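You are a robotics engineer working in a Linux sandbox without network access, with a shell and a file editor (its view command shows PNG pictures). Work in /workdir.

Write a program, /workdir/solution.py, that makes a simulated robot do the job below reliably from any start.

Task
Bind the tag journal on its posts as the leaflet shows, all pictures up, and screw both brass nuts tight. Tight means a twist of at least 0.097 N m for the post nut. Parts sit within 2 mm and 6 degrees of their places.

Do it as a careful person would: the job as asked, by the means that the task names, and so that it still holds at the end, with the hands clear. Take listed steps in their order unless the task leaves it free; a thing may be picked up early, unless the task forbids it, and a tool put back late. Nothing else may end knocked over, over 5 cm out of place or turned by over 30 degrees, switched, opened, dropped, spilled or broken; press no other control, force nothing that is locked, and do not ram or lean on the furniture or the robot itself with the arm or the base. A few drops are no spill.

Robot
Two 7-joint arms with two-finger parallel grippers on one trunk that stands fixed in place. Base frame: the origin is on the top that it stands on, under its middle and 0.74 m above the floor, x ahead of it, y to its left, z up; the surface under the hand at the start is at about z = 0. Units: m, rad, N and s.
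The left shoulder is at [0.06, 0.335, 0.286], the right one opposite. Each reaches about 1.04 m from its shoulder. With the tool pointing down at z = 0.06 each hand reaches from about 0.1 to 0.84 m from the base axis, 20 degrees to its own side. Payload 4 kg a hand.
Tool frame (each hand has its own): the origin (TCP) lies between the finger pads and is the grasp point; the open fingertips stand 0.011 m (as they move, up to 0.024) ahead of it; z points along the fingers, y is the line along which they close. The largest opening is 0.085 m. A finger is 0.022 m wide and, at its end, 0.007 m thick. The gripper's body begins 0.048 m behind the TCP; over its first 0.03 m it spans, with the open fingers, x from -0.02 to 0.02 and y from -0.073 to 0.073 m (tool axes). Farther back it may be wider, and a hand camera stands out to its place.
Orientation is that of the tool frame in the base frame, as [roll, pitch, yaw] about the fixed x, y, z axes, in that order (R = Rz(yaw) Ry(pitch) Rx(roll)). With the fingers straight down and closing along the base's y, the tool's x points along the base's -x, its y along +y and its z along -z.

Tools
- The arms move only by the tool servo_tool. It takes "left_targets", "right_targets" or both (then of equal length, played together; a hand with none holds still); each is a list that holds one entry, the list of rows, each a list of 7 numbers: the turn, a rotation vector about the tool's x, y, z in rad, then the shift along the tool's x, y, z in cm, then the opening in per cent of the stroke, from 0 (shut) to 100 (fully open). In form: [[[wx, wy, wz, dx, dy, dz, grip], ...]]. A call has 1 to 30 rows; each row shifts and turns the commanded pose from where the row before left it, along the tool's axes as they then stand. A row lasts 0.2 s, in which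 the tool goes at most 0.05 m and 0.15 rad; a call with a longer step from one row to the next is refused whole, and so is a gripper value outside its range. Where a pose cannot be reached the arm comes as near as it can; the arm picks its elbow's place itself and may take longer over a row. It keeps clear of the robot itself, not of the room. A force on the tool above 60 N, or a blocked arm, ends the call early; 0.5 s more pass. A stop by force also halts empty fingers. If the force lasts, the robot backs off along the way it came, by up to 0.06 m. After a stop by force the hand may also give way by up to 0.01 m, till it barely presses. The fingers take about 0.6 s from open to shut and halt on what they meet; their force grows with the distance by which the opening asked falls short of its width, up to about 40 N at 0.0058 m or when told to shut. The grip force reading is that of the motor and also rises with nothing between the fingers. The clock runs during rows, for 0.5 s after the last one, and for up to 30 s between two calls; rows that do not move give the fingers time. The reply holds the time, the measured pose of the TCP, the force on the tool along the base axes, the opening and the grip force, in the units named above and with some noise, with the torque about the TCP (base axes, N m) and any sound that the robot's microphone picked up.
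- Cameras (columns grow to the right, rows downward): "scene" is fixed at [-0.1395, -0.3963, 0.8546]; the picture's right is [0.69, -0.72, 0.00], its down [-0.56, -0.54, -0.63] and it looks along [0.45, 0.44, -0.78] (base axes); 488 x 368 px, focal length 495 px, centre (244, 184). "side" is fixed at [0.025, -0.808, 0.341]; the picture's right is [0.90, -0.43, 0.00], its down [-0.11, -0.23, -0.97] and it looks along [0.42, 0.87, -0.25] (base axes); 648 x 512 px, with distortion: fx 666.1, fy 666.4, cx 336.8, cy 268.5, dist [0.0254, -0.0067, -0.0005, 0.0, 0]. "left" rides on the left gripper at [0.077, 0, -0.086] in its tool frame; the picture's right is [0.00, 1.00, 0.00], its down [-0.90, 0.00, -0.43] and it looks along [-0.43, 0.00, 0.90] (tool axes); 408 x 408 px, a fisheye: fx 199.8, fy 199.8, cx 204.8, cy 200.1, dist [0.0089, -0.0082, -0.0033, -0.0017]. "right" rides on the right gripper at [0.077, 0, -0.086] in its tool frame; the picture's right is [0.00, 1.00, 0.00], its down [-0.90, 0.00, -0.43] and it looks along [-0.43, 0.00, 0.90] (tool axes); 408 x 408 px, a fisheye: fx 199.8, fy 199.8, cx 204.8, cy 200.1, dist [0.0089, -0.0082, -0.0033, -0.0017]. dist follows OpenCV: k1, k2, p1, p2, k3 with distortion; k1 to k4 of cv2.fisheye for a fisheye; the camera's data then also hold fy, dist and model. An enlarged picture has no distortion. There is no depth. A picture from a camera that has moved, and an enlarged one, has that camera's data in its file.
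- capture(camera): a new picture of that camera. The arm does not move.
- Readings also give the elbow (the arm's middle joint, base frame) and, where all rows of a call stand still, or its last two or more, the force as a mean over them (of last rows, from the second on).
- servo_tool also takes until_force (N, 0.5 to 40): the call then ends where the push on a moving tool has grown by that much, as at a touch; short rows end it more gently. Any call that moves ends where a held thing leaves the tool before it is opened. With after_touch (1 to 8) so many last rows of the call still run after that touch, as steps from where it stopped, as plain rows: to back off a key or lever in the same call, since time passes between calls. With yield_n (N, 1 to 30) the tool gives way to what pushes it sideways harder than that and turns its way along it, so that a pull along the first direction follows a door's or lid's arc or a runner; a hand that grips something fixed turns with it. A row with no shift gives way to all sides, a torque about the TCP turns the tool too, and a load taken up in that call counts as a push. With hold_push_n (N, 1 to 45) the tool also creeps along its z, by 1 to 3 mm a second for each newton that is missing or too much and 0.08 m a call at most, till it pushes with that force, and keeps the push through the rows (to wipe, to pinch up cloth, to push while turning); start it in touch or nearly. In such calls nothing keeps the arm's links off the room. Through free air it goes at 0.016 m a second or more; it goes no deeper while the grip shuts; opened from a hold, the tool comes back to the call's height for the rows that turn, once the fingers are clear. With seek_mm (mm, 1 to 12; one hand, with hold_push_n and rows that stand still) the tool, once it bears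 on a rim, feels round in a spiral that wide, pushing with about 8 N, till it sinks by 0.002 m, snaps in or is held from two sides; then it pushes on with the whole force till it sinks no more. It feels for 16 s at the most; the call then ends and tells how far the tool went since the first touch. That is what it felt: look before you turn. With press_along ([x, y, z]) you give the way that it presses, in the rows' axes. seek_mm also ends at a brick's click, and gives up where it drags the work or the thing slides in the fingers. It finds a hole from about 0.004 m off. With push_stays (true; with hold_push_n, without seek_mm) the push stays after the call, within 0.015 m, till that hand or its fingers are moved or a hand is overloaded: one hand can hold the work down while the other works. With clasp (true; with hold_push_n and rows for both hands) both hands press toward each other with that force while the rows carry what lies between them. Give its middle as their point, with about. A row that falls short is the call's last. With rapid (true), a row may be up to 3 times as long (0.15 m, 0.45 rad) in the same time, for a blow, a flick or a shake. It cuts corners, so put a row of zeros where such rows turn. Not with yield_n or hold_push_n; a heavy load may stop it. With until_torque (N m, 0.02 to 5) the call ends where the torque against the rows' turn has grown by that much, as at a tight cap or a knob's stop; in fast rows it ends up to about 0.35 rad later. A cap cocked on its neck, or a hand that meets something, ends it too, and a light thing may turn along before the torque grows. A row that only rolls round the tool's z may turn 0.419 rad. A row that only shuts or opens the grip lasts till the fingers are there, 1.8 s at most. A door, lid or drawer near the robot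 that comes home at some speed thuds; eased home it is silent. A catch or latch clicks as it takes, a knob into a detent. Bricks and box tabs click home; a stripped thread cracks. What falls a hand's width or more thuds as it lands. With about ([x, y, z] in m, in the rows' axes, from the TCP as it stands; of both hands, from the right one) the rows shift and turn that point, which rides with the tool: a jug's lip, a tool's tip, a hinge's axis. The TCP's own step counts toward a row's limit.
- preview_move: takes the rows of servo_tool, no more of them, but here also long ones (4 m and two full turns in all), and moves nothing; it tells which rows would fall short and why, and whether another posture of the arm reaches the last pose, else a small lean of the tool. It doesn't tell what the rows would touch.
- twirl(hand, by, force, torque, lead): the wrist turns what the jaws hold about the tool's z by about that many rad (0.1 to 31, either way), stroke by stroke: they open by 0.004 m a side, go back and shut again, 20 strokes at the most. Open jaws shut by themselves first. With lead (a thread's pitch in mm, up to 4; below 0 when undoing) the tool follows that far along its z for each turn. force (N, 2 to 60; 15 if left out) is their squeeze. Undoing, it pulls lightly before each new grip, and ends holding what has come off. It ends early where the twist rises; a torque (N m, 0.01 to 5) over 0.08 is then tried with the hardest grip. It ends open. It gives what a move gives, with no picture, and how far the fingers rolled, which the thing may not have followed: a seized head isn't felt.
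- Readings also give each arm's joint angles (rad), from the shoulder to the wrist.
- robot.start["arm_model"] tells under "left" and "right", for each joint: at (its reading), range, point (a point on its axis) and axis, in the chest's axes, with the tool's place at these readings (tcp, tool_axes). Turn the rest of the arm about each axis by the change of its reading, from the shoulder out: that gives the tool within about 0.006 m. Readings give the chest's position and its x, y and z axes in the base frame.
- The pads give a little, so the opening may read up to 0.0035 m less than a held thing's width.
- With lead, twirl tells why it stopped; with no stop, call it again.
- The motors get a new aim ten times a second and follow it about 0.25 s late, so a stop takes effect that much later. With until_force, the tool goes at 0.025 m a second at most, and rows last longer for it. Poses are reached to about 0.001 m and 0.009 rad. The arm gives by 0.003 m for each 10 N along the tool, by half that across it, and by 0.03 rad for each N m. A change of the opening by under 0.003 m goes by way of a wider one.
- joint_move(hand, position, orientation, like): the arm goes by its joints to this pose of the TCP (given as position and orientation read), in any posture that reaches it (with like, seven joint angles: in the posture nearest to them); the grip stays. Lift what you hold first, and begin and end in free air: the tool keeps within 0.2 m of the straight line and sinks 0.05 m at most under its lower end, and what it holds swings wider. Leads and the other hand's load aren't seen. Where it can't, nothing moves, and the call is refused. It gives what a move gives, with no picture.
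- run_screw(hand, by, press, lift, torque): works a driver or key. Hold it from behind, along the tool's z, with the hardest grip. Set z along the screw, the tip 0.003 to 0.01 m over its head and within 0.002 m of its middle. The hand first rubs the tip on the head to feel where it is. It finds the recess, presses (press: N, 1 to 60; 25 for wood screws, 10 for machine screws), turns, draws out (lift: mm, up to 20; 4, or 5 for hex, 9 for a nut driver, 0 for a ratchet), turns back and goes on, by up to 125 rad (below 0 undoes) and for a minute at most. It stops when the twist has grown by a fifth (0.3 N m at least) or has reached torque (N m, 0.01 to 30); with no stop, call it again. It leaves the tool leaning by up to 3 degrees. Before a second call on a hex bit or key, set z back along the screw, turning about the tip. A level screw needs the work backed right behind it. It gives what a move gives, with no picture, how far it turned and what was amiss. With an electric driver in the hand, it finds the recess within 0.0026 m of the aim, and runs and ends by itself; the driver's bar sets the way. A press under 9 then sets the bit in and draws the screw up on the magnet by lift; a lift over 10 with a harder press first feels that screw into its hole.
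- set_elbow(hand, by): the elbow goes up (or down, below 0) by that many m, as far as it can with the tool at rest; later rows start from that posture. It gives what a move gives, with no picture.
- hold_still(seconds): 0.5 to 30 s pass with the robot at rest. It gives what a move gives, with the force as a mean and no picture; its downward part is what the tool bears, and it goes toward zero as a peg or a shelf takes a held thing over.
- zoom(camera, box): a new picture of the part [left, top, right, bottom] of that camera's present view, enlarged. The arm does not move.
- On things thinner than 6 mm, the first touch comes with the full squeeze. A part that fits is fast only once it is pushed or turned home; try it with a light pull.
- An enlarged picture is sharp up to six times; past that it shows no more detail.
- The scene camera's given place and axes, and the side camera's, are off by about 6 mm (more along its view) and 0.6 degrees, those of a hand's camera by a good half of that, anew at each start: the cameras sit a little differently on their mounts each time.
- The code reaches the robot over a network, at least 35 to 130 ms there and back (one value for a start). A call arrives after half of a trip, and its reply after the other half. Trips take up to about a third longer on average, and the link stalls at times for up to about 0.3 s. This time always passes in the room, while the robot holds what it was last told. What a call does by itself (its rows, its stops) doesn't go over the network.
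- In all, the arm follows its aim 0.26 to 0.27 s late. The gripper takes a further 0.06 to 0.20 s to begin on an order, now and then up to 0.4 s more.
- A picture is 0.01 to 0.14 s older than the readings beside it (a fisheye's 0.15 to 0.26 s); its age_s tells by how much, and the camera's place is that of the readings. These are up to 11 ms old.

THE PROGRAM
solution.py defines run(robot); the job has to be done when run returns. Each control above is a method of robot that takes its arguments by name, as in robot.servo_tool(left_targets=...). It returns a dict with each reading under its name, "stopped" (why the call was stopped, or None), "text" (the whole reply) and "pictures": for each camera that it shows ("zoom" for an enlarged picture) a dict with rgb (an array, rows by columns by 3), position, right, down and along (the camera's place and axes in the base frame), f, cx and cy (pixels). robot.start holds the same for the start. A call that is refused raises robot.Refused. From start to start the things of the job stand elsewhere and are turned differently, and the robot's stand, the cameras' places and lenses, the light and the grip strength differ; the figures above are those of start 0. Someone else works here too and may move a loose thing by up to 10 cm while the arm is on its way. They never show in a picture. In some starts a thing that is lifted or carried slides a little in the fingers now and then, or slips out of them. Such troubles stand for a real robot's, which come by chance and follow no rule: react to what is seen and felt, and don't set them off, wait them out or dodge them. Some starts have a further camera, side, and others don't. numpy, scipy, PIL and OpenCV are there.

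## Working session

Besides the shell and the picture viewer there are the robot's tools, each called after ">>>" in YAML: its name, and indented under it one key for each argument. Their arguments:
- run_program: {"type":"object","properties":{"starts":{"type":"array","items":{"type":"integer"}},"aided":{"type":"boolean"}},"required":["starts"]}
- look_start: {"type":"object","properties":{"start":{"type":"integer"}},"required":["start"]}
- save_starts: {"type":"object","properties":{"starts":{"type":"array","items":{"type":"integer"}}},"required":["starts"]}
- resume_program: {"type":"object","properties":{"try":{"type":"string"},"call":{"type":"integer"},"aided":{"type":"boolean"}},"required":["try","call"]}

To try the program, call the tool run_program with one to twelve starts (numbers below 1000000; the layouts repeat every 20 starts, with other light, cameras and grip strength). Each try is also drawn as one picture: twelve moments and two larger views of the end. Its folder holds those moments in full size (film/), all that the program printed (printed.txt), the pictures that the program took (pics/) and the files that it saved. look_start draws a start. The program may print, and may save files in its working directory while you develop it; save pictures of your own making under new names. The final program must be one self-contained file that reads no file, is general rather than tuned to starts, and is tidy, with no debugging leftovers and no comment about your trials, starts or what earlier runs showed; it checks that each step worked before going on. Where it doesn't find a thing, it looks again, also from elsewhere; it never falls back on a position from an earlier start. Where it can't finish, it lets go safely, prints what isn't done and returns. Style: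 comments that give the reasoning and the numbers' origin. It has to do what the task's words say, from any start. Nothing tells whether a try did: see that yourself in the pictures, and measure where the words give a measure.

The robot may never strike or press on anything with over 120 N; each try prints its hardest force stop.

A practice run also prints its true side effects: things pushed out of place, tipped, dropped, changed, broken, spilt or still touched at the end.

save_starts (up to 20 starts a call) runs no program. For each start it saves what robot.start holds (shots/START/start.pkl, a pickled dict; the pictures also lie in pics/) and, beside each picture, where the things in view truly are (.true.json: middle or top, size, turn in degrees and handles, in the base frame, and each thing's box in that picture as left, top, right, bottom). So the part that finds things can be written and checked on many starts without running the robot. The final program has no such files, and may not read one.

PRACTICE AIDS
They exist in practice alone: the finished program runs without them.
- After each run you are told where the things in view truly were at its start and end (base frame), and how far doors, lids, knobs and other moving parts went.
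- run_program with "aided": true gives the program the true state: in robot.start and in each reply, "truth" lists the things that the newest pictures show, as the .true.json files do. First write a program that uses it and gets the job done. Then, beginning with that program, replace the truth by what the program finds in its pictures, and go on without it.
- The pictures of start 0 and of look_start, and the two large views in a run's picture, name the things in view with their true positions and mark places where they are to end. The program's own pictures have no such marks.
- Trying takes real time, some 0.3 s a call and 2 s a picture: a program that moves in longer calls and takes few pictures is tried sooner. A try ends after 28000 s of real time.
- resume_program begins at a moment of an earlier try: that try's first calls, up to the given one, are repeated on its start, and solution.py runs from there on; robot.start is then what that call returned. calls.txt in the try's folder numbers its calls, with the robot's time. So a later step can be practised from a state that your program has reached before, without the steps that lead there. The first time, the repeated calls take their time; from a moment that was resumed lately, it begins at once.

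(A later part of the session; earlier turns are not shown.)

```bash
cd /workdir/dev; cat src/a_head.py src/b_robot.py
```

```text
"""Bind the tag journal: stack its parts on the two posts and screw the cap nuts tight.

Everything is found with the two hand cameras. Each of them is first calibrated on the
back cover, because a hole leaves only 0.5 mm round its post. Every part is then looked
at before it is gripped, again in the fingers over the posts, and once more on the stack.
Units are m, rad and N; a pose is a 4 x 4 matrix in the base frame.
"""
from collections import namedtuple
from dataclasses import dataclass, replace
from functools import partial
from itertools import product

import cv2
import numpy as np
from scipy.ndimage import gaussian_filter1d
from scipy.optimize import least_squares
from scipy.spatial.distance import cdist
from scipy.spatial.transform import Rotation

MM = 0.001
UP = np.array([0.0, 0.0, 1.0])


class Trouble(Exception):
    """A step did not work; whoever catches this looks again and decides what follows."""


# ------------------------------------------------------------------------------ geometry

def frame(position=(0, 0, 0), axes=np.eye(3)):
    pose = np.eye(4)
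    pose[:3, :3], pose[:3, 3] = axes, position
    return pose


def turn(axis, angle):
    return Rotation.from_euler(axis, angle).as_matrix()


def apply(pose, points):
    return np.asarray(points) @ pose[:3, :3].T + pose[:3, 3]


def inverse(pose):
    return frame(-pose[:3, :3].T @ pose[:3, 3], pose[:3, :3].T)


def shifted(pose, by):
    return frame(pose[:3, 3] + by, pose[:3, :3])


def nudged(pose, change):
    """The pose after a shift (first three numbers) and a turn, both along its own axes."""
    return pose @ frame(change[:3], Rotation.from_rotvec(change[3:6]).as_matrix())


def turn_between(a, b):
    return Rotation.from_matrix(a[:3, :3].T @ b[:3, :3]).as_rotvec()


def distance(a, b):
    return float(np.linalg.norm(a[:3, 3] - b[:3, 3]))


def is_near(a, b, shift, angle):
    return distance(a, b) < shift and np.linalg.norm(turn_between(a, b)) < angle


def wrapped(angle):
    return (angle + np.pi) % (2 * np.pi) - np.pi


def yaw_of(pose):
    return float(np.arctan2(pose[1, 0], pose[0, 0]))


def levelled(pose):
    return frame(pose[:3, 3], turn("z", yaw_of(pose)))


def hand_axes(heading, lean=0.0):
    """Fingers down, camera toward the heading; a lean above 0 swings the camera upward."""
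    return turn("z", heading) @ np.diag([1.0, -1.0, -1.0]) @ turn("y", lean)


def between(start, goal, share, spin=0.0):
    """The pose that share of the way from start to goal, turning by spin about the vertical."""
    rest = turn_between(frame(axes=turn("z", spin)) @ start, goal)
    return frame((1 - share) * start[:3, 3] + share * goal[:3, 3],
                 turn("z", share * spin) @ start[:3, :3]
                 @ Rotation.from_rotvec(share * rest).as_matrix())


def line(start, goal, step, spin=0.0):
    """Poses from start to goal, at most step and 0.13 rad apart. They begin and end slowly:
    after a sudden stop the arm rests up to 3 mm off, after a gentle one under 1 mm."""
    angle = abs(spin) + np.linalg.norm(turn_between(frame(axes=turn("z", spin)) @ start, goal))
    count = int(np.pi / 2 * max(distance(start, goal) / step, angle / 0.13)) + 3
    return [between(start, goal, (1 - np.cos(np.pi * (k + 1) / count)) / 2, spin)
            for k in range(count)]


def box_distance(points, low, high):
    return np.linalg.norm(np.maximum(np.maximum(low - points, points - high), 0), axis=-1)


# ----------------------------------------------------------------------------- the robot

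# Link lengths and the shoulder's place, from the arm model in robot.start.
SHOULDER = np.array([0.06, 0.335, 0.286])
UPPER_ARM, FOREARM, WRIST_TO_TCP = 0.421, 0.314, 0.3095
# The elbow's stop and the stretched arm keep the wrist 0.235 to 0.735 m from the shoulder.
REACH = (0.245, 0.715)
WRIST_BEND = 1.95            # joint 6 stops at 2.04
WRIST_ROLL = 2.55            # joint 7 stops at 3.05; the elbow's place is worth up to 0.5
STROKE = 0.085
FINGER_HALF_WIDTH = 0.011
SLACK = 0.012                # on their way to a thing the fingers stand this much wider than it
CAMERA = frame([0.0768, 0.0, -0.086],
               turn("y", -0.4447) @ turn("z", np.pi / 2))    # in the tool frame, as given
# Balls (x, y, z, radius in the tool frame) round knuckles, body, camera, boxes and wrist.
HAND_BALLS = np.array([
    [0, 0.05, -0.05, 0.023], [0, -0.05, -0.05, 0.023], [0, 0, -0.1, 0.04],
    [0.083, 0, -0.098, 0.025], [-0.05, 0, -0.095, 0.032], [0.06, 0.025, -0.155, 0.033],
    [0.06, -0.025, -0.155, 0.033], [0, 0, -0.16, 0.046], [0, 0, -0.21, 0.046],
    [0, 0, -0.26, 0.046], [0, 0, -0.31, 0.05]])
TRAVEL_HEIGHT = 0.118        # TCP height at which the fingertips clear a nut on its post


def finger_length(gap):
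    """How far the fingertips stand ahead of the TCP: they swing on 57 mm links (fitted to
    touches on the table; it gives the stated 0.011 m when open and 0.024 m when shut)."""
    return float(np.sqrt(0.05715 ** 2 - (gap / 2 - 0.005) ** 2) - 0.0325)


def raised(pose):
    return shifted(pose, UP * max(TRAVEL_HEIGHT - pose[2, 3], 0))


class Arm:
    """One arm: moves in absolute poses, its readings, and pictures from its camera."""

    def __init__(self, robot, name):
        self.robot, self.name = robot, name
        self.side = 1 if name == "left" else -1
        self.shoulder = SHOULDER * [1, self.side, 1]
        self.lens = robot.start["pictures"][name]
        self.mount = np.zeros(6)     # how the camera truly sits, against its given place
        self.jig = None              # the posts as this arm's own readings place them
        self.lane = (0.2, 0.38)      # the range of x that is free for going sideways
        self.barred = []             # poses that it has fallen short of
        self.parked = False
        self.picked_at = None        # where the thing in the fingers was taken from
        self.opening = 100.0
        self.gap = STROKE
        first = View(self.lens, self)
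        self.white = table_colour(first)
        # TCP readings and camera places differ by a fixed half millimetre or so; all
        # poses here are in the camera's terms.
        self.offset = robot.start[name + "_position"] - first.tool[:3, 3]
        self.read(robot.start)
        self.aim = self.pose.copy()  # the commanded pose, from which the next row starts

    def read(self, reply):
        axes = Rotation.from_euler("xyz", reply[self.name + "_orientation"]).as_matrix()
        self.pose = frame(reply[self.name + "_position"] - self.offset, axes)
        self.gap = reply[self.name + "_finger_gap"]
        self.joints = reply[self.name + "_joint angles"]
        self.force = np.array(reply.get(self.name + "_mean force", reply[self.name + "_force"]))
        return reply

    def posture(self, pose):
        """The wrist's place, bend and roll at a pose, with the elbow upward."""
        wrist = pose[:3, 3] - WRIST_TO_TCP * pose[:3, 2]
        span = np.linalg.norm(wrist - self.shoulder)
        out = (wrist - self.shoulder) / span
        rise = UP - out * out[2]
        ahead = (UPPER_ARM ** 2 - FOREARM ** 2 + span ** 2) / (2 * span)
        height = np.sqrt(max(UPPER_ARM ** 2 - ahead ** 2, 0))
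        elbow = self.shoulder + out * ahead + rise / np.linalg.norm(rise) * height
        bend = np.arccos(np.clip(pose[:3, 2] @ (wrist - elbow) / FOREARM, -1, 1))
        across = pose[:3, :3].T @ np.cross(UP, out)
        return wrist, bend, -np.arctan2(across[0], -across[1])

    def reaches(self, pose):
        wrist, bend, roll = self.posture(pose)
        return (REACH[0] < np.linalg.norm(wrist - self.shoulder) < REACH[1]
                and bend < WRIST_BEND and abs(roll) < WRIST_ROLL
                and not any(is_near(pose, other, 0.06, 0.15) for other in self.barred))

    def within_reach(self, pose):
        """The pose, pushed outward if it lies too near the shoulder for the elbow's stop."""
        out = self.posture(pose)[0] - self.shoulder
        lack = np.sqrt(max(REACH[0] ** 2 - out[2] ** 2, 0)) / np.hypot(*out[:2]) - 1
        return shifted(pose, out * [1, 1, 0] * max(lack, 0))

    def follow(self, path, **options):
        """Run through the poses, a row each. Returns why the arm stopped early, or None."""
        rows = [[*map(float, turn_between(a, b)), *map(float, (inverse(a) @ b)[:3, 3] * 100),
                 self.opening] for a, b in zip([self.aim] + path, path)]
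        self.parked = False
        for first in range(0, len(rows), 30):
            targets = {self.name + "_targets": [rows[first:first + 30]]}
            stopped = self.read(self.robot.servo_tool(**targets, **options))["stopped"]
            if stopped:
                self.take_up_aim(path[-1])
                return stopped
        self.aim = path[-1].copy()
        return None

    def take_up_aim(self, goal):
        """After a stop the commanded pose lies on the way, as far along as the tool got."""
        way = (goal - self.aim)[:3, 3] / max(distance(goal, self.aim), 1e-9)
        on_line = shifted(self.aim, way * (way @ (self.pose - self.aim)[:3, 3]))
        self.aim = on_line if self.is_at(on_line) else self.pose.copy()

    def is_at(self, pose):
        return is_near(self.pose, pose, 2.5 * MM, 0.02)

    def arrive(self, path):
        """Follow a path through free air and rest, so that a picture, which is 0.2 s old,
        agrees with the camera's place."""
        goal = path[-1]
        for _ in range(3):
            stopped = self.follow(path + [goal] * 3)
            if stopped:
                raise Trouble(f"the {self.name} arm stopped: {stopped}")
            if self.is_at(goal):
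                # The commanded pose cannot be read, and the joints move in steps worth up
                # to 1 mm, so each rest corrects only a share of the estimate.
                self.aim = between(self.aim, self.pose, 0.25)
                return
            self.aim = self.pose.copy()
            path = line(self.aim, goal, 0.01)
        self.barred.append(goal)
        raise Trouble(f"the {self.name} arm fell short of its goal")

    def move(self, goal, step=0.015):
        self.arrive(line(self.aim, goal, step))

    def feel(self, goal, force, step=2 * MM):
        """Go straight toward a pose until a touch; returns why it stopped early, or None."""
        count = int(distance(self.aim, goal) / step) + 1
        return self.follow([between(self.aim, goal, (k + 1) / count) for k in range(count)],
                           until_force=force)

    def wiggle(self, sway):
        """Sway to and fro three times while bearing down with some 1 to 4 N."""
        self.follow([shifted(self.aim, sway * np.sin(k * np.pi / 4) - UP * (0.5 + k / 20) * MM)
                     for k in range(1, 25)])

    def turn_on(self, axis, angle):
        """Turn what the fingers hold clockwise about an upright axis, bearing down with 3 N."""
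        stopped = self.follow([frame(axis, turn("z", -part_way)) @ frame(-axis) @ self.aim
                               for part_way in np.linspace(0, angle, 30)], hold_push_n=3)
        self.aim = self.pose.copy()      # the tool has crept by an unknown amount
        if stopped:
            raise Trouble(f"the {self.name} arm stopped: {stopped}")

    def twirl(self, by, torque, pitch):
        """Screw a thing on stroke by stroke; tells whether its twist rose to that torque."""
        reply = self.read(self.robot.twirl(hand=self.name, by=by, torque=torque, lead=pitch / MM))
        self.aim, self.opening = self.pose.copy(), self.gap / STROKE * 100
        return "rose to the torque" in (reply["stopped"] or "")

    def travel(self, goal):
        """Go up, into the free lane, along it, out and down to a pose, turning in the lane
        the way that the wrist has room for."""
        def in_lane(pose):
            return shifted(raised(pose), [np.clip(pose[0, 3], *self.lane) - pose[0, 3], 0, 0])

        spin = wrapped(np.arctan2(goal[1, 1], goal[0, 1])
                       - np.arctan2(self.aim[1, 1], self.aim[0, 1]))
        ways = [list(map(self.within_reach, line(in_lane(self.aim), in_lane(goal), 0.04, angle)))
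                for angle in (spin, spin - np.copysign(2 * np.pi, spin))]
        along = min(ways, key=self.roll_needed)
        if np.linalg.norm((self.aim - goal)[:2, 3]) < 0.04 and abs(spin) < 0.3:
            along = []      # nearly straight above or below: no need for the lane
        stops = [self.aim, raised(self.aim)] + along + [raised(goal), goal]
        path = []
        for a, b in zip(stops, stops[1:]):
            if not is_near(a, b, 0.1 * MM, 0.001):
                one_row = is_near(a, b, 0.045, 0.14) and any(b is pose for pose in along[1:])
                path += [b] if one_row else line(a, b, 0.03)
        self.arrive(path + [goal])

    def roll_needed(self, path):
        rolls = np.unwrap([self.posture(pose)[2] for pose in [self.aim] + path])
        turns = round((self.side * self.joints[6] - rolls[0]) / (2 * np.pi))
        return abs(rolls[-1] + 2 * np.pi * turns)

    def park(self):
        """Wait high up and to the side. There, well above everything, a move by the joints
        also brings the elbow back on top, from which it strays as the arm works."""
        if self.parked:
            return
        goal = frame([0.38, 0.48 * self.side, 0.34], hand_axes(0.0))
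        self.travel(goal)
        if abs(self.joints[2]) > 0.4 or self.joints[1] < 0:
            self.read(self.robot.joint_move(
                hand=self.name, position=list(map(float, goal[:3, 3] + self.offset)),
                orientation=[np.pi, 0.0, 0.0], like=[-0.43, 0.15, 0.0, 1.5, 0.0, 1.5, 0.43]))
            self.aim = goal
        self.parked = True

    def set_gap(self, gap):
        self.opening = float(np.clip(gap / STROKE * 100, 0, 100))
        self.follow([self.aim] * 3)

    def holds(self, width):
        """The pads give, so the opening reads up to 3.5 mm less than a held thing's width."""
        return width - 4.5 * MM < self.gap < width + 1.5 * MM

    def open_for(self, width):
        """The fingers go to this opening during the next move."""
        self.opening = min((width + SLACK) / STROKE * 100, 100.0)

    def come_down(self, goal, beyond):
        """Go over a pose and feel down to it and this shift beyond, slowly for the last 12 mm.
        Tells whether something was touched."""
        near = shifted(goal, UP * 0.012)
        self.travel(raised(goal))
        if self.feel(near, 5, 5 * MM):
            return True
        self.move(near)
        return bool(self.feel(shifted(goal, beyond), 3))

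    def pick_up(self, ways, width, spare):
        """Grip a thing of this width in the first of these ways in which the fingertips get
        down to within spare of their goal, and return that way."""
        self.open_for(width)
        growth = finger_length(width) - finger_length(width + SLACK)    # they lengthen as they shut
        blocked = []
        for way in ways:
            tips = apply(way.pose, [[0, s * (width + SLACK) / 2, finger_length(width)]
                                    for s in (1, -1)])
            if any(cdist(tips, others).min(axis=1).max() < 5 * MM for others in blocked):
                continue
            goal, ahead = way.pose, way.pose[:3, 2] * growth
            if self.come_down(goal, ahead):
                goal = shifted(self.aim, -ahead)     # shutting, they are to brush what they met
            if (goal - way.pose)[2, 3] < spare:
                self.follow([goal] * 2)
                self.grip(width)
                return way
            blocked.append(tips)
            self.move(raised(self.aim))
        raise Trouble("there is no room for the fingers")

    def grip(self, width):
        self.picked_at = None
        self.set_gap(0)
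        if not self.holds(width):
            self.set_gap(max(width, self.gap) + SLACK)
            raise Trouble("the fingers missed")
        self.picked_at = self.aim.copy()

    def in_fingers(self, place):
        """Where the middle of a thing at this place comes to lie, in the tool frame, once
        the fingers have centred it."""
        return apply(inverse(self.pose), place) * [1, 0, 1]

    def release(self):
        self.set_gap(self.gap + 0.010)
        self.picked_at = None
        self.move(raised(self.aim))

    def set_down(self, goal):
        """Go over to a pose and feel down till what the fingers hold stands there."""
        self.come_down(goal, -UP * 0.02)

    def zoom(self, points):
        """An enlarged picture that just holds these points."""
        height, width = self.lens["rgb"].shape[:2]
        camera = nudged(self.pose @ CAMERA, self.mount)
        pixels = to_pixels(self.lens, apply(inverse(camera), points))
        low, high = pixels.min(axis=0), pixels.max(axis=0)
        half = np.maximum((high - low) / 2, width / 12)     # past six times it shows no more
        box = np.clip(np.r_[(low + high) / 2 - half, (low + high) / 2 + half],
                      [0, 0, 20, 20], [width - 20, height - 20, width, height])
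        reply = self.robot.zoom(camera=self.name, box=[int(round(v)) for v in box])
        return View(reply["pictures"]["zoom"], self)

    def look_at(self, part, pose, margin):
        return self.zoom(apply(pose, part.corners(margin)))
```

```bash
cd /workdir/dev; cat src/c_view.py src/d_shape.py src/e_nut.py
```

```text
# ------------------------------------------------------------------------------ pictures

# Colours as log(red / green), log(blue / green) and log(green), each less the table's:
# so taken they hardly change with the light or the camera. Medians over sample pictures.
COLOURS = {
    "table": (0.0, 0.0, -0.1), "mat": (-0.03, 0.07, -0.5), "board": (0.14, -0.28, -0.2),
    "paper": (0.055, -0.13, 0.0), "walnut": (0.19, -0.10, -0.85), "black": (0.04, -0.01, -1.2),
    "pink": (0.32, 0.05, -0.28), "yellow": (0.12, -0.54, -0.2), "blue": (-0.20, 0.17, -0.26),
    "orange": (0.37, -0.43, -0.36), "green": (-0.27, -0.15, -0.65),
    "leather": (0.50, -0.40, -0.75), "sage": (-0.12, -0.07, -0.35)}
COLOUR_SPREAD = np.array([0.04, 0.05, 0.22])    # shadows change the last one most
SHEEN = 0.1    # the lamp's gleam adds white to a colour, about this share of the table's


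def to_pixels(lens, points):
    """Project points given in the camera's axes; pixel (0, 0) is centred on (0, 0)."""
    x, y, z = np.moveaxis(points, -1, 0)
    if lens.get("model") == "fisheye":
        radius = np.hypot(x, y) + 1e-12
        angle = np.arctan2(radius, z)
        scale = angle * np.polyval([*lens["dist"][::-1], 1], angle ** 2) / radius
    else:
        scale = 1 / np.maximum(z, 1e-6)
    return np.stack([x * scale * lens["f"] + lens["cx"] - 0.5,
                     y * scale * lens.get("fy", lens["f"]) + lens["cy"] - 0.5], axis=-1)


def sample(image, pixels):
    pixels = pixels.astype(np.float32)
    rows = pixels.reshape(-1, pixels.shape[-2], 2)
    values = cv2.remap(image, rows, None, cv2.INTER_LINEAR, borderMode=cv2.BORDER_REPLICATE)
    return values.reshape(pixels.shape[:-1] + image.shape[2:])


def log_colour(rgb):
    red, green, blue = np.moveaxis(np.log(rgb + 1), -1, 0)
    return np.stack([red - green, blue - green, green], axis=-1)


def grid(x_range, y_range, z, cell):
    x, y = np.meshgrid(np.arange(*x_range, cell), np.arange(*y_range, cell))
    return np.stack([x, y, np.full_like(x, z)], axis=-1)


class View:
    """A picture from a hand camera, with the place it was taken from."""

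    def __init__(self, picture, arm):
        self.lens, self.arm = picture, arm
        self.rgb = picture["rgb"].astype(np.float32)
        axes = np.column_stack([picture["right"], picture["down"], picture["along"]])
        self.given = frame(picture["position"], Rotation.from_matrix(axes).as_matrix())
        self.tool = self.given @ inverse(CAMERA)
        self.gap = arm.gap
        self.any_colour = None       # each pixel's likeness to all known colours together

    @property
    def camera(self):
        return nudged(self.given, self.arm.mount)

    def project(self, points):
        return to_pixels(self.lens, apply(inverse(self.camera), points))

    def pixel_size(self, point):
        return float(np.linalg.norm(point - self.given[:3, 3]) / self.lens["f"])

    def shows(self, points, margin=0.7 * MM):
        """Which points are in the picture and not behind the hand's own body or fingers."""
        pixels = self.project(points)
        seen = ((pixels > 2) & (pixels < np.array(self.rgb.shape[1::-1]) - 3)).all(axis=-1)
        sight = apply(inverse(self.camera), points)
        seen &= sight[..., 2] > 0.53 * np.linalg.norm(sight, axis=-1)    # the lens's circle
        eye = apply(inverse(self.tool), self.camera[:3, 3])
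        rays = apply(inverse(self.tool), points) - eye + 1e-9
        inner, tip = self.gap / 2 - margin, finger_length(self.gap) + margin
        wide = FINGER_HALF_WIDTH + margin
        blocks = [((-0.04, -0.08, -0.2), (0.021, 0.08, -0.047))]
        for s in (1, -1):    # each side's finger, and the links behind it
            blocks.append(((-wide, s * inner, -0.06), (wide, s * (self.gap / 2 + 0.011), tip)))
            blocks.append(((-0.02, s * (inner + 0.006), -0.06), (0.02, s * 0.08, tip - 0.036)))
        for low, high in blocks:
            a, b = (low - eye) / rays, (high - eye) / rays
            enter, leave = np.minimum(a, b).max(axis=-1), np.maximum(a, b).min(axis=-1)
            seen &= (enter > leave) | (enter > 1) | (leave < 0)
        return seen

    def colours(self):
        return log_colour(cv2.GaussianBlur(self.rgb, (0, 0), 0.7)) - np.float32(self.arm.white)

    def share(self, names):
        """For each pixel, how surely it has one of these colours and no other (0 to 1)."""
        colours = self.colours()
        if names == "brass":     # it has every brightness, but always far less blue than the boards
            return np.clip((-colours[..., 1] - 0.35) / 0.3, 0, 1)
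        if self.any_colour is None:
            self.any_colour = sum(colour_likeness(colours, mean) for mean in COLOURS.values())
        own = sum(colour_likeness(colours, COLOURS[name]) for name in names.split())
        return own / self.any_colour


def colour_likeness(colours, mean):
    """A long-tailed bell round a known colour, drawn out the way that a gleam changes it."""
    rgb = np.exp(np.array([mean[0], 0, mean[1]]) + mean[2])
    gleam = log_colour(255 * (rgb + SHEEN)) - log_colour(255 * rgb)
    whiten = np.linalg.cholesky(np.linalg.inv(np.diag(COLOUR_SPREAD ** 2) + np.outer(gleam, gleam)))
    off = (colours - np.float32(mean)) @ np.float32(whiten)
    return (1 + (off ** 2).sum(axis=-1) / 4) ** -4


def table_colour(view):
    """Most of what a camera sees from above is the grey table: the commonest light tint."""
    points = grid((0.1, 0.6), (-0.6, 0.6), 0.0, 0.005)
    rgb = sample(view.rgb, view.project(points))[view.shows(points)]
    colours = log_colour(rgb[rgb.max(axis=1) < 250])
    colours = colours[colours[:, 2] > np.median(colours[:, 2]) - 0.2]
    grey = colours[colours[:, 1] > np.percentile(colours[:, 1], 80) - 0.1]
    return np.r_[np.median(grey[:, :2], axis=0), np.percentile(grey[:, 2], 70)]


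# ----------------------------------------------------------------- shapes and their poses

POST_SPACING, POST_HEIGHT = 0.037, 0.040
HOLE_RADIUS = 0.003


@dataclass(frozen=True)
class Part:
    """A flat part, as measured in close-ups. Its origin is on its top face, midway between
    the holes; x runs from there to the free end, y from hole to hole."""
    name: str
    colour: str
    length: tuple           # from and to, along x
    half_width: float
    thickness: float
    picture: tuple = None   # a light patch in the colour: x from and to, half its width
    line: tuple = None      # a printed frame: x from and to, half its width, 1 if it is dark
    hidden: float = -1.0    # up to this x its edges do not show

    @property
    def is_strip(self):
        return self.length[1] < 0.01

    @property
    def middle(self):
        return np.array([sum(self.length) / 2, 0.0, 0.0])

    def corners(self, margin):
        return np.array([[x, y, z] for x in (self.length[0] - margin, self.length[1] + margin)
                         for y in (-self.half_width - margin, self.half_width + margin)
                         for z in (0, -self.thickness)])


def page(colour):
    return Part(colour + " page block", colour, (-0.007, 0.0992), 0.027, 0.004,
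                (0.065, 0.089, 0.014), (0.0101, 0.0951, 0.0235, 1))


SPACER = Part("spacer strip", "black", (-0.007, 0.007), 0.027, 0.003)
LEATHER = Part("leather strip", "leather", (-0.007, 0.007), 0.027, 0.003)
FRONT_COVER = Part("front cover", "green", (-0.011, 0.103), 0.029, 0.003,
                   (0.036, 0.074, 0.012), (0.0131, 0.0969, 0.024, -1))
# The jig shows as a walnut plate round the back cover; both share the parts' origin.
JIG = Part("binding jig", "walnut", (-0.038, 0.130), 0.057, 0.029, (-0.014, 0.106, 0.032))
ENDPAPER = Part("endpaper", "paper table board", (-0.007, 0.099), 0.025, 0.0)
BACK_COVER_TOP, BOARD_TOP, PART_TOP = 0.029, 0.008, 0.019    # parts lie on low rests
# Steps 2 to 11 of the leaflet; step 1, the back cover, lies ready in the jig.
STEPS = [page("pink"), SPACER, page("yellow"), SPACER, page("blue"), SPACER, page("orange"),
         SPACER, FRONT_COVER, LEATHER]
# How far a part may be from where it is expected: three shifts and three turns.
LYING_FLAT = [8 * MM, 8 * MM, 6 * MM, 0.01, 0.01, 0.1]
LYING_ANYHOW = [0.015, 0.015, 0.015, 0.2, 0.15, 0.15]
AS_EXPECTED = [2 * MM] * 3 + [0.03] * 3
SLID = [6 * MM] * 3 + [0.15] * 3
ON_THE_STACK = [3 * MM, 3 * MM, 0.3 * MM, 0.001, 0.001, 0.04]
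STACK_MOVED = [0.012, 0.012, 0.3 * MM, 0.001, 0.001, 0.1]


def sides(x_from, x_to, half_width, inset, spacing):
    """Points along a rectangle short of its corners, each followed by its outward normal."""
    xs = np.linspace(x_from + inset, x_to - inset, int((x_to - x_from) / spacing))
    ys = np.linspace(inset - half_width, half_width - inset, int(2 * half_width / spacing))
    return np.array([[x, s * half_width, 0, 0, s, 0] for s in (-1, 1) for x in xs]
                    + [[x, y, 0, s, 0, 0] for x, s in ((x_from, -1), (x_to, 1)) for y in ys])


def circle(radius, count):
    angles = np.arange(count) * 2 * np.pi / count
    out = np.column_stack([np.cos(angles), np.sin(angles), np.zeros(count)])
    return np.hstack([radius * out, out])


@dataclass
class Pattern:
    """Points of a thing that have a colour, and points close by that do not."""
    colour: str
    inside: np.ndarray
    outside: np.ndarray

    def __post_init__(self):
        self.points = np.vstack([self.inside, self.outside])
        self.weights = np.r_[np.full(len(self.inside), 1 / len(self.inside)),
                             np.full(len(self.outside), -1 / len(self.outside))]


def pattern_of(part, margin):
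    """Points this far to either side of the part's outline, and in its picture."""
    outline = sides(*part.length, part.half_width, margin, (2.5 if part.is_strip else 4) * MM)
    outside = outline[:, :3] + margin * outline[:, 3:]
    if part.picture:
        x_from, x_to, half = part.picture
        patch = grid((x_from + margin, x_to - margin / 2), (margin - half, half - margin / 2),
                     0.0, (x_to - x_from) / 6)
        outside = np.vstack([outside, patch.reshape(-1, 3)])
    return Pattern(part.colour, outline[:, :3] - margin * outline[:, 3:], outside)


def on_leaflet(places):
    """Places (y from its middle and height, in mm) on the leaflet's sloping face."""
    return np.array([[z / np.tan(LEAFLET_SLOPE), y, z] for y, z in places]) * MM


# The leaflet is known by the four green books in its bottom row, each with a light oval.
LEAFLET_SLOPE, LEAFLET_SIZE = np.radians(55), np.array([0.193, 0.42, 0.265])
LEAFLET = Pattern(
    "green sage",
    on_leaflet([(y, z) for y in (-186, -116) for z in (24, 39, 54)]
               + [(-62, 62), (1, 47), (57, 42), (97, 38), (138, 42), (177, 38)]),
    on_leaflet([(-151, 39), (-31, 54), (78, 41), (158, 41), (-92, 40)]
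               + [(y, z) for y in (-155, 57, 97, 145) for z in (12, 68)]))


def spot(view, pattern, yaws, height):
    """Where in a picture from above a thing may lie level at about this height: (score, pose)
    for each place."""
    cell = 0.002
    middle = pattern.points.mean(axis=0)
    places = view.camera[:3, 3] * [1, 1, 0] + grid((-0.42, 0.3), (-0.36, 0.36),
                                                   height + middle[2], cell)
    share = sample(view.share(pattern.colour), view.project(places)) * view.shows(places, 4 * MM)
    size = int(np.linalg.norm(pattern.points - middle, axis=1).max() / cell) + 1
    best, best_yaw = np.zeros_like(share), np.zeros_like(share)
    for yaw in yaws if share.max() > 0.5 else []:
        kernel = np.zeros((2 * size + 1, 2 * size + 1), np.float32)
        cells = np.round((pattern.points - middle) @ turn("z", yaw).T / cell).astype(int) + size
        np.add.at(kernel, (cells[:, 1], cells[:, 0]), pattern.weights)
        score = cv2.filter2D(share, -1, kernel, borderType=cv2.BORDER_CONSTANT)
        best_yaw[score > best] = yaw
        best = np.maximum(best, score)
    found = []
    while best.max() > 0.25 and len(found) < 12:
        row, column = np.unravel_index(best.argmax(), best.shape)
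        pose = frame(places[row, column], turn("z", best_yaw[row, column])) @ frame(-middle)
        found.append((float(best.max()), pose))
        cv2.circle(best, (int(column), int(row)), size, 0, -1)
    return found


def match_colour(views, pattern, guess, spread, blur=MM):
    """The pose near a guess at which a pattern best parts its colour from the rest, and its
    score. Poses are drawn at random, each round about the best of the round before."""
    shares = [cv2.GaussianBlur(view.share(pattern.colour), (0, 0),
                               max(blur / view.pixel_size(guess[:3, 3]), 0.5)) for view in views]
    random = np.random.default_rng(0)
    mean, scatter = np.zeros(6), np.diag(np.square(spread))
    for _ in range(8):
        tried = random.multivariate_normal(mean, scatter, 1200)
        turns = Rotation.from_rotvec(tried[:, 3:]).as_matrix()
        placed = apply(guess, pattern.points @ turns.transpose(0, 2, 1) + tried[:, None, :3])
        scores = np.zeros(len(tried))
        for view, share in zip(views, shares):
            seen = view.shows(apply(nudged(guess, mean), pattern.points))
            if seen.mean() < 0.3:
                return guess, 0.0
            scores += (sample(share, view.project(placed[:, seen])) @ pattern.weights[seen]
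                       / seen.mean() / len(views))
        best = tried[np.argsort(0.01 * ((tried / spread) ** 2).sum(axis=1) - scores)[:50]]
        mean, scatter = best.mean(axis=0), 1.5 * np.cov(best.T)
    return nudged(guess, mean), float(scores.max())


def contours(part, eye):
    """The part's edges as seen from eye (in its frame): rows of a point, the normal that
    leaves the part's colour, and a kind (0 a step, 1 a dark line, -1 a light line)."""
    outline = sides(*part.length, part.half_width, 2.5 * MM, (1.2 if part.is_strip else 3) * MM)
    if part.thickness == 0:
        return np.column_stack([outline, np.zeros(len(outline))])
    holes = np.vstack([circle(HOLE_RADIUS, 24) * [1, 1, 1, -1, -1, -1] + [0, y, 0, 0, 0, 0]
                       for y in (-POST_SPACING / 2, POST_SPACING / 2)])
    outline_wall, hole_wall = (((eye - rim[:, :3]) * rim[:, 3:]).sum(axis=1) > 0
                               for rim in (outline, holes))
    if part.is_strip:
        # A strip's walls are as dark as its top, so where one shows its foot is the edge;
        # in a hole only that much of the foot counts as the near rim leaves in sight.
        outline[outline_wall, 2] = holes[hole_wall, 2] = -part.thickness
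        sight = (eye - holes[:, :3]) / eye[2] * part.thickness * np.where(hole_wall, 1, -1)[:, None]
        through = np.linalg.norm((sight - HOLE_RADIUS * holes[:, 3:])[:, :2], axis=1) < HOLE_RADIUS
        steps = np.vstack([outline, holes[through]])
        return np.column_stack([steps, np.zeros(len(steps))])
    steps = np.vstack([outline[~outline_wall], holes])
    steps = steps[steps[:, 0] > part.hidden]
    line = sides(*part.line[:3], 5 * MM, 3 * MM)
    return np.vstack([np.column_stack([steps, np.zeros(len(steps))]),
                      np.column_stack([line, np.full(len(line), part.line[3])])])


def find_edges(view, pose, model, reach):
    """Search across each contour point in sight, this far, for the edge in the picture.
    Gives the points in sight, the pixels found, the normals there, and which were found."""
    model = model[view.shows(apply(pose, model[:, :3]))]
    points, kinds = model[:, :3], model[:, 6:]
    if len(points) < 12:
        raise Trouble("too little of the thing is in sight")
    at = view.project(apply(pose, points))
    along = view.project(apply(pose, points + 1e-4 * np.cross(UP, model[:, 3:6]))) - at
    along /= np.linalg.norm(along, axis=1, keepdims=True)
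    across = along[:, ::-1] * [1, -1]
    outward = view.project(apply(pose, points + 1e-4 * model[:, 3:6])) - at
    across *= np.sign((across * outward).sum(axis=1, keepdims=True))
    pixel = view.pixel_size(apply(pose, points.mean(axis=0)))
    span = max(reach / pixel, 1.5)
    steps = np.arange(-span - 5, span + 5, 0.25)
    lines = at[:, None] + steps[:, None] * across[:, None]
    profiles = sum(sample(view.rgb, lines + k * along[:, None]) for k in (-1, 0, 1)) / 3
    # A step is where the colour changes fastest as it leaves the part's own.
    own = sample(view.rgb, view.project(apply(pose, points - 1.5 * MM * model[:, 3:6])))
    away = np.linalg.norm(gaussian_filter1d(profiles, 4, axis=1) - np.median(own, axis=0), axis=2)
    slope = np.linalg.norm(gaussian_filter1d(profiles, 4, axis=1, order=1), axis=2) * 4
    ridge = gaussian_filter1d(profiles.mean(axis=2), 6, order=2, truncate=6) * 32
    response = np.where(kinds == 0, slope, ridge * kinds)
    peaks = (response >= np.roll(response, 1, axis=1)) & (response > np.roll(response, -1, axis=1))
    peaks &= (kinds != 0) | (np.gradient(away, axis=1) > 0)
    merit = response * peaks * (abs(steps) <= span) * np.exp(-(steps / span) ** 2)
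    # The rim of a top face is the first step on the way out, though the things behind it may
    # have stronger ones: a step counts less if the colour had already changed by 15 levels.
    changed = np.roll(np.maximum.accumulate(away, axis=1), 10, axis=1) / 15
    rim = (kinds == 0) & (points[:, 2:] == 0)
    best = np.clip((merit / (1 + rim * changed ** 2)).argmax(axis=1), 1, len(steps) - 2)
    before, top, after = (response[np.arange(len(at)), best + k] for k in (-1, 0, 1))
    offset = steps[best] + np.clip((before - after) / (before - 2 * top + after - 1e-9), -1, 1) / 8
    return points, at + offset[:, None] * across, across, merit.max(axis=1) > 0.8


def edge_errors(view, pose, edges):
    points, pixels, across, found = edges
    return ((view.project(apply(pose, points)) - pixels) * across).sum(axis=1)[found]


def fit_edges(views, part, guess, prior, spread, first_reach):
    """Refine a pose on the part's edges; also gives the share of them that lie as they
    should, in the view that agrees least."""
    pose = guess
    pixels = [view.pixel_size(guess[:3, 3]) for view in views]
    tolerance = 0.25 * MM * len(views)    # the arm's readings at two places differ by as much
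    for reach in np.geomspace(first_reach, tolerance + 0.25 * MM, 4):
        models = [contours(part, apply(inverse(pose), view.camera[:3, 3])) for view in views]
        edges = [find_edges(view, pose, model, reach) for view, model in zip(views, models)]
        scale = max(reach / max(pixels) / 4, 0.5)

        def errors(change):
            trial = nudged(pose, change)
            off = np.concatenate([edge_errors(view, trial, found)
                                  for view, found in zip(views, edges)])
            drift = np.r_[apply(inverse(prior), trial[:3, 3]), turn_between(prior, trial)]
            # Edges far off are likely false and count little (Cauchy's loss).
            softened = np.sign(off) * scale * np.sqrt(np.log1p((off / scale) ** 2))
            return np.r_[softened, drift / spread]

        pose = nudged(pose, least_squares(errors, np.zeros(6), x_scale=MM, max_nfev=25).x)
    return pose, min((abs(edge_errors(view, pose, found)) < max(tolerance / pixel, 0.7)).sum()
                     / len(found[0]) for view, found, pixel in zip(views, edges, pixels))


def locate(views, part, guess, *spreads):
    """The part's pose near a guess, or None. A spread tells how far off each of its six
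    freedoms may be; they are tried in turn until most of the part's edges are in place."""
    best, least = None, 0.4      # shadows and other shapes stay under these two limits
    for spread in map(np.array, spreads):
        if part.is_strip:
            spread[4] = 0.005    # whatever it lies on or between keeps it level across
        rough, score = match_colour(views, pattern_of(part, 2 * MM), guess, spread)
        if score > 0.42:
            # A wide search may catch on other things' edges, a narrow one miss the right ones.
            pose, agreement = max((fit_edges(views, part, rough, guess, spread, reach)
                                   for reach in (2.5 * MM, 0.8 * MM)), key=lambda fit: fit[1])
            if agreement > least:
                best, least = pose, agreement + 0.1
            if agreement > 0.7:
                break
    return best


def calibrate(arm, views, guess):
    """Fit the camera's mount and the level back cover's pose together, on the sharp border
    of the endpaper as seen from several sides. Returns the share of edges that agree."""
    model = contours(ENDPAPER, UP)
    # The mount is stated to be off by some 3 mm and 0.006 rad, an arm's heights by under 1 mm.
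    expected = np.array([3 * MM] * 3 + [0.006] * 3 + [1, 1, 0.5 * MM, 1, 0.5])

    def cover(values):
        return nudged(guess, np.r_[values[6:9], 0, 0, values[9]])

    def errors(values, edges):
        arm.mount = values[:6]
        # Blur lets the light paper look a little larger: values[10], in pixels.
        return np.concatenate([edge_errors(view, cover(values), found) + values[10]
                               for view, found in zip(views, edges)] + [values / expected / 2])

    values, edges = np.r_[arm.mount, np.zeros(5)], []
    for view in views:
        # The first search for edges needs each picture's own rough pose of the paper.
        rough, _ = match_colour([view], pattern_of(ENDPAPER, 2 * MM), guess,
                                np.array([8 * MM] * 3 + [0.01, 0.01, 0.07]))
        edges.append(find_edges(view, rough, model, 2.5 * MM))
    for reach, scale in ((1.5 * MM, 2.0), (0.8 * MM, 0.7), (0.6 * MM, 0.4), (0.6 * MM, 0.4)):
        values = least_squares(errors, values, args=(edges,), loss="cauchy", f_scale=scale,
                               x_scale=np.minimum(expected, 0.01)).x
        arm.mount = values[:6]
        edges = [find_edges(view, cover(values), model, reach) for view in views]
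    arm.jig = cover(values)
    return float((abs(errors(values, edges)) < 0.7).sum() / sum(len(e[0]) for e in edges))


# A nut's pose is that of its knurled wall, z along its axis toward the dome.
NUT_WIDTH, NUT_WALL, BORE_RADIUS = 0.0148, 0.0113, 0.0032    # fitted to close-ups
# Upside down, a nut's flat face may gleam so pale that only its bore looks like brass.
NUT = Pattern("brass", np.vstack([circle(5.5 * MM, 12), circle(2 * MM, 10)])[:, :3],
              circle(13 * MM, 24)[:, :3])
# Rings (radius, height) at both ends of the wall and on the dome.
NUT_RINGS = np.vstack([circle(radius, 72)[:, :3] + UP * height for radius, height in (
    (NUT_WIDTH / 2, -NUT_WALL / 2), (NUT_WIDTH / 2, NUT_WALL / 2),
    (0.0055, 0.0069), (0.0025, 0.0074))])
SIDES = circle(1, 144)[:, :2]    # directions in a picture


def upright_within(shift):
    """The spread of a pose that may be shifted this far, but not tilted."""
    return np.array([shift] * 3 + [1e-4] * 3)


def nut_extent(view, pose):
    """How far a nut reaches toward each side; together these limits make up its outline."""
    return (view.project(apply(pose, NUT_RINGS)) @ SIDES.T).max(axis=0)


def seen_outline(view, pose, reach):
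    """The pixels where the brass ends, searched this far round the outline of a nut at that
    pose, wherever the fingers leave it in sight."""
    rays, centre, rings = SIDES[::3], view.project(pose[:3, 3]), apply(pose, NUT_RINGS)
    limits = (nut_extent(view, pose) - SIDES @ centre) / np.maximum(rays @ SIDES.T, 1e-6)
    outline = centre + limits.min(axis=1, keepdims=True) * rays
    span = reach / view.pixel_size(pose[:3, 3])
    steps = np.arange(-span - 6, span + 6, 0.25)
    blue = sample(view.colours(), outline[:, None] + steps[:, None] * rays[:, None])[..., 1]
    rise = gaussian_filter1d(blue, 5, order=1) * (abs(steps) <= span)
    nearest = np.linalg.norm(outline[:, None] - view.project(rings), axis=2).argmin(axis=1)
    return (outline + steps[rise.argmax(axis=1), None] * rays)[view.shows(rings[nearest])]


def fit_nut(views, guess, spread):
    """Refine a nut's pose on its outline; also gives the share of the outline that agrees.
    A seventh unknown takes up the 0.1 mm by which blur makes it look larger or smaller."""
    values, spread = np.zeros(7), np.r_[spread, 0.1 * MM]

    def errors(values, outlines):
        pose = nudged(guess, values)
        gaps = [(outline @ SIDES.T - nut_extent(view, pose)).max(axis=1)
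                * view.pixel_size(pose[:3, 3]) for view, outline in zip(views, outlines)]
        return np.r_[(np.concatenate(gaps) + values[6]) / (0.15 * MM), values / spread]

    for reach in (3 * MM, 2 * MM, 1.2 * MM, 1.2 * MM):
        outlines = [seen_outline(view, nudged(guess, values), reach) for view in views]
        values = least_squares(errors, values, args=(outlines,), loss="cauchy", f_scale=reach / MM,
                               bounds=(-2.5 * spread, 2.5 * spread), x_scale=spread, max_nfev=25).x
    gaps = errors(values, outlines)[:-7]
    return nudged(guess, values), (abs(gaps) < 2).sum() / max(len(gaps), 12)


def shows_bore(view, pose):
    """Whether the nut's upper face is darker and deeper in colour just within the rim of a
    bore than just outside it. A bore gives over 0.75 here, the dome's gleams under 0.2."""
    inner, outer = (log_colour(sample(view.rgb, view.project(apply(
        pose, circle(BORE_RADIUS + side * 0.8 * MM, 36)[:, :3] + UP * NUT_WALL / 2))))
                    for side in (-1, 1))
    return np.median((inner - outer) @ [1, -1, -1]) > 0.45


def locate_nut(views, guess):
    """A nut near a guess: its pose and the quarter turns that bring its dome up, or None."""
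    for spread in (8 * MM, 25 * MM):
        rough, score = match_colour(views, NUT, frame(guess), upright_within(spread))
        if score < 0.42:
            continue
        pose, agreement = fit_nut(views, rough, upright_within(5 * MM))
        quarters = 2 if any(shows_bore(view, pose) for view in views) else 0
        for heading in np.arange(0, 2 * np.pi, np.pi / 4) if agreement < 0.8 else []:
            on_its_side = frame(rough[:3, 3], turn("z", heading) @ turn("y", np.pi / 2))
            fit = fit_nut(views, on_its_side, [5 * MM] * 3 + [0.3, 1e-4, 1e-4])
            if fit[1] > agreement:
                (pose, agreement), quarters = fit, 1
        if agreement > 0.68:     # nuts give over 0.8, other yellow things under 0.55
            return pose, quarters
    return None
```

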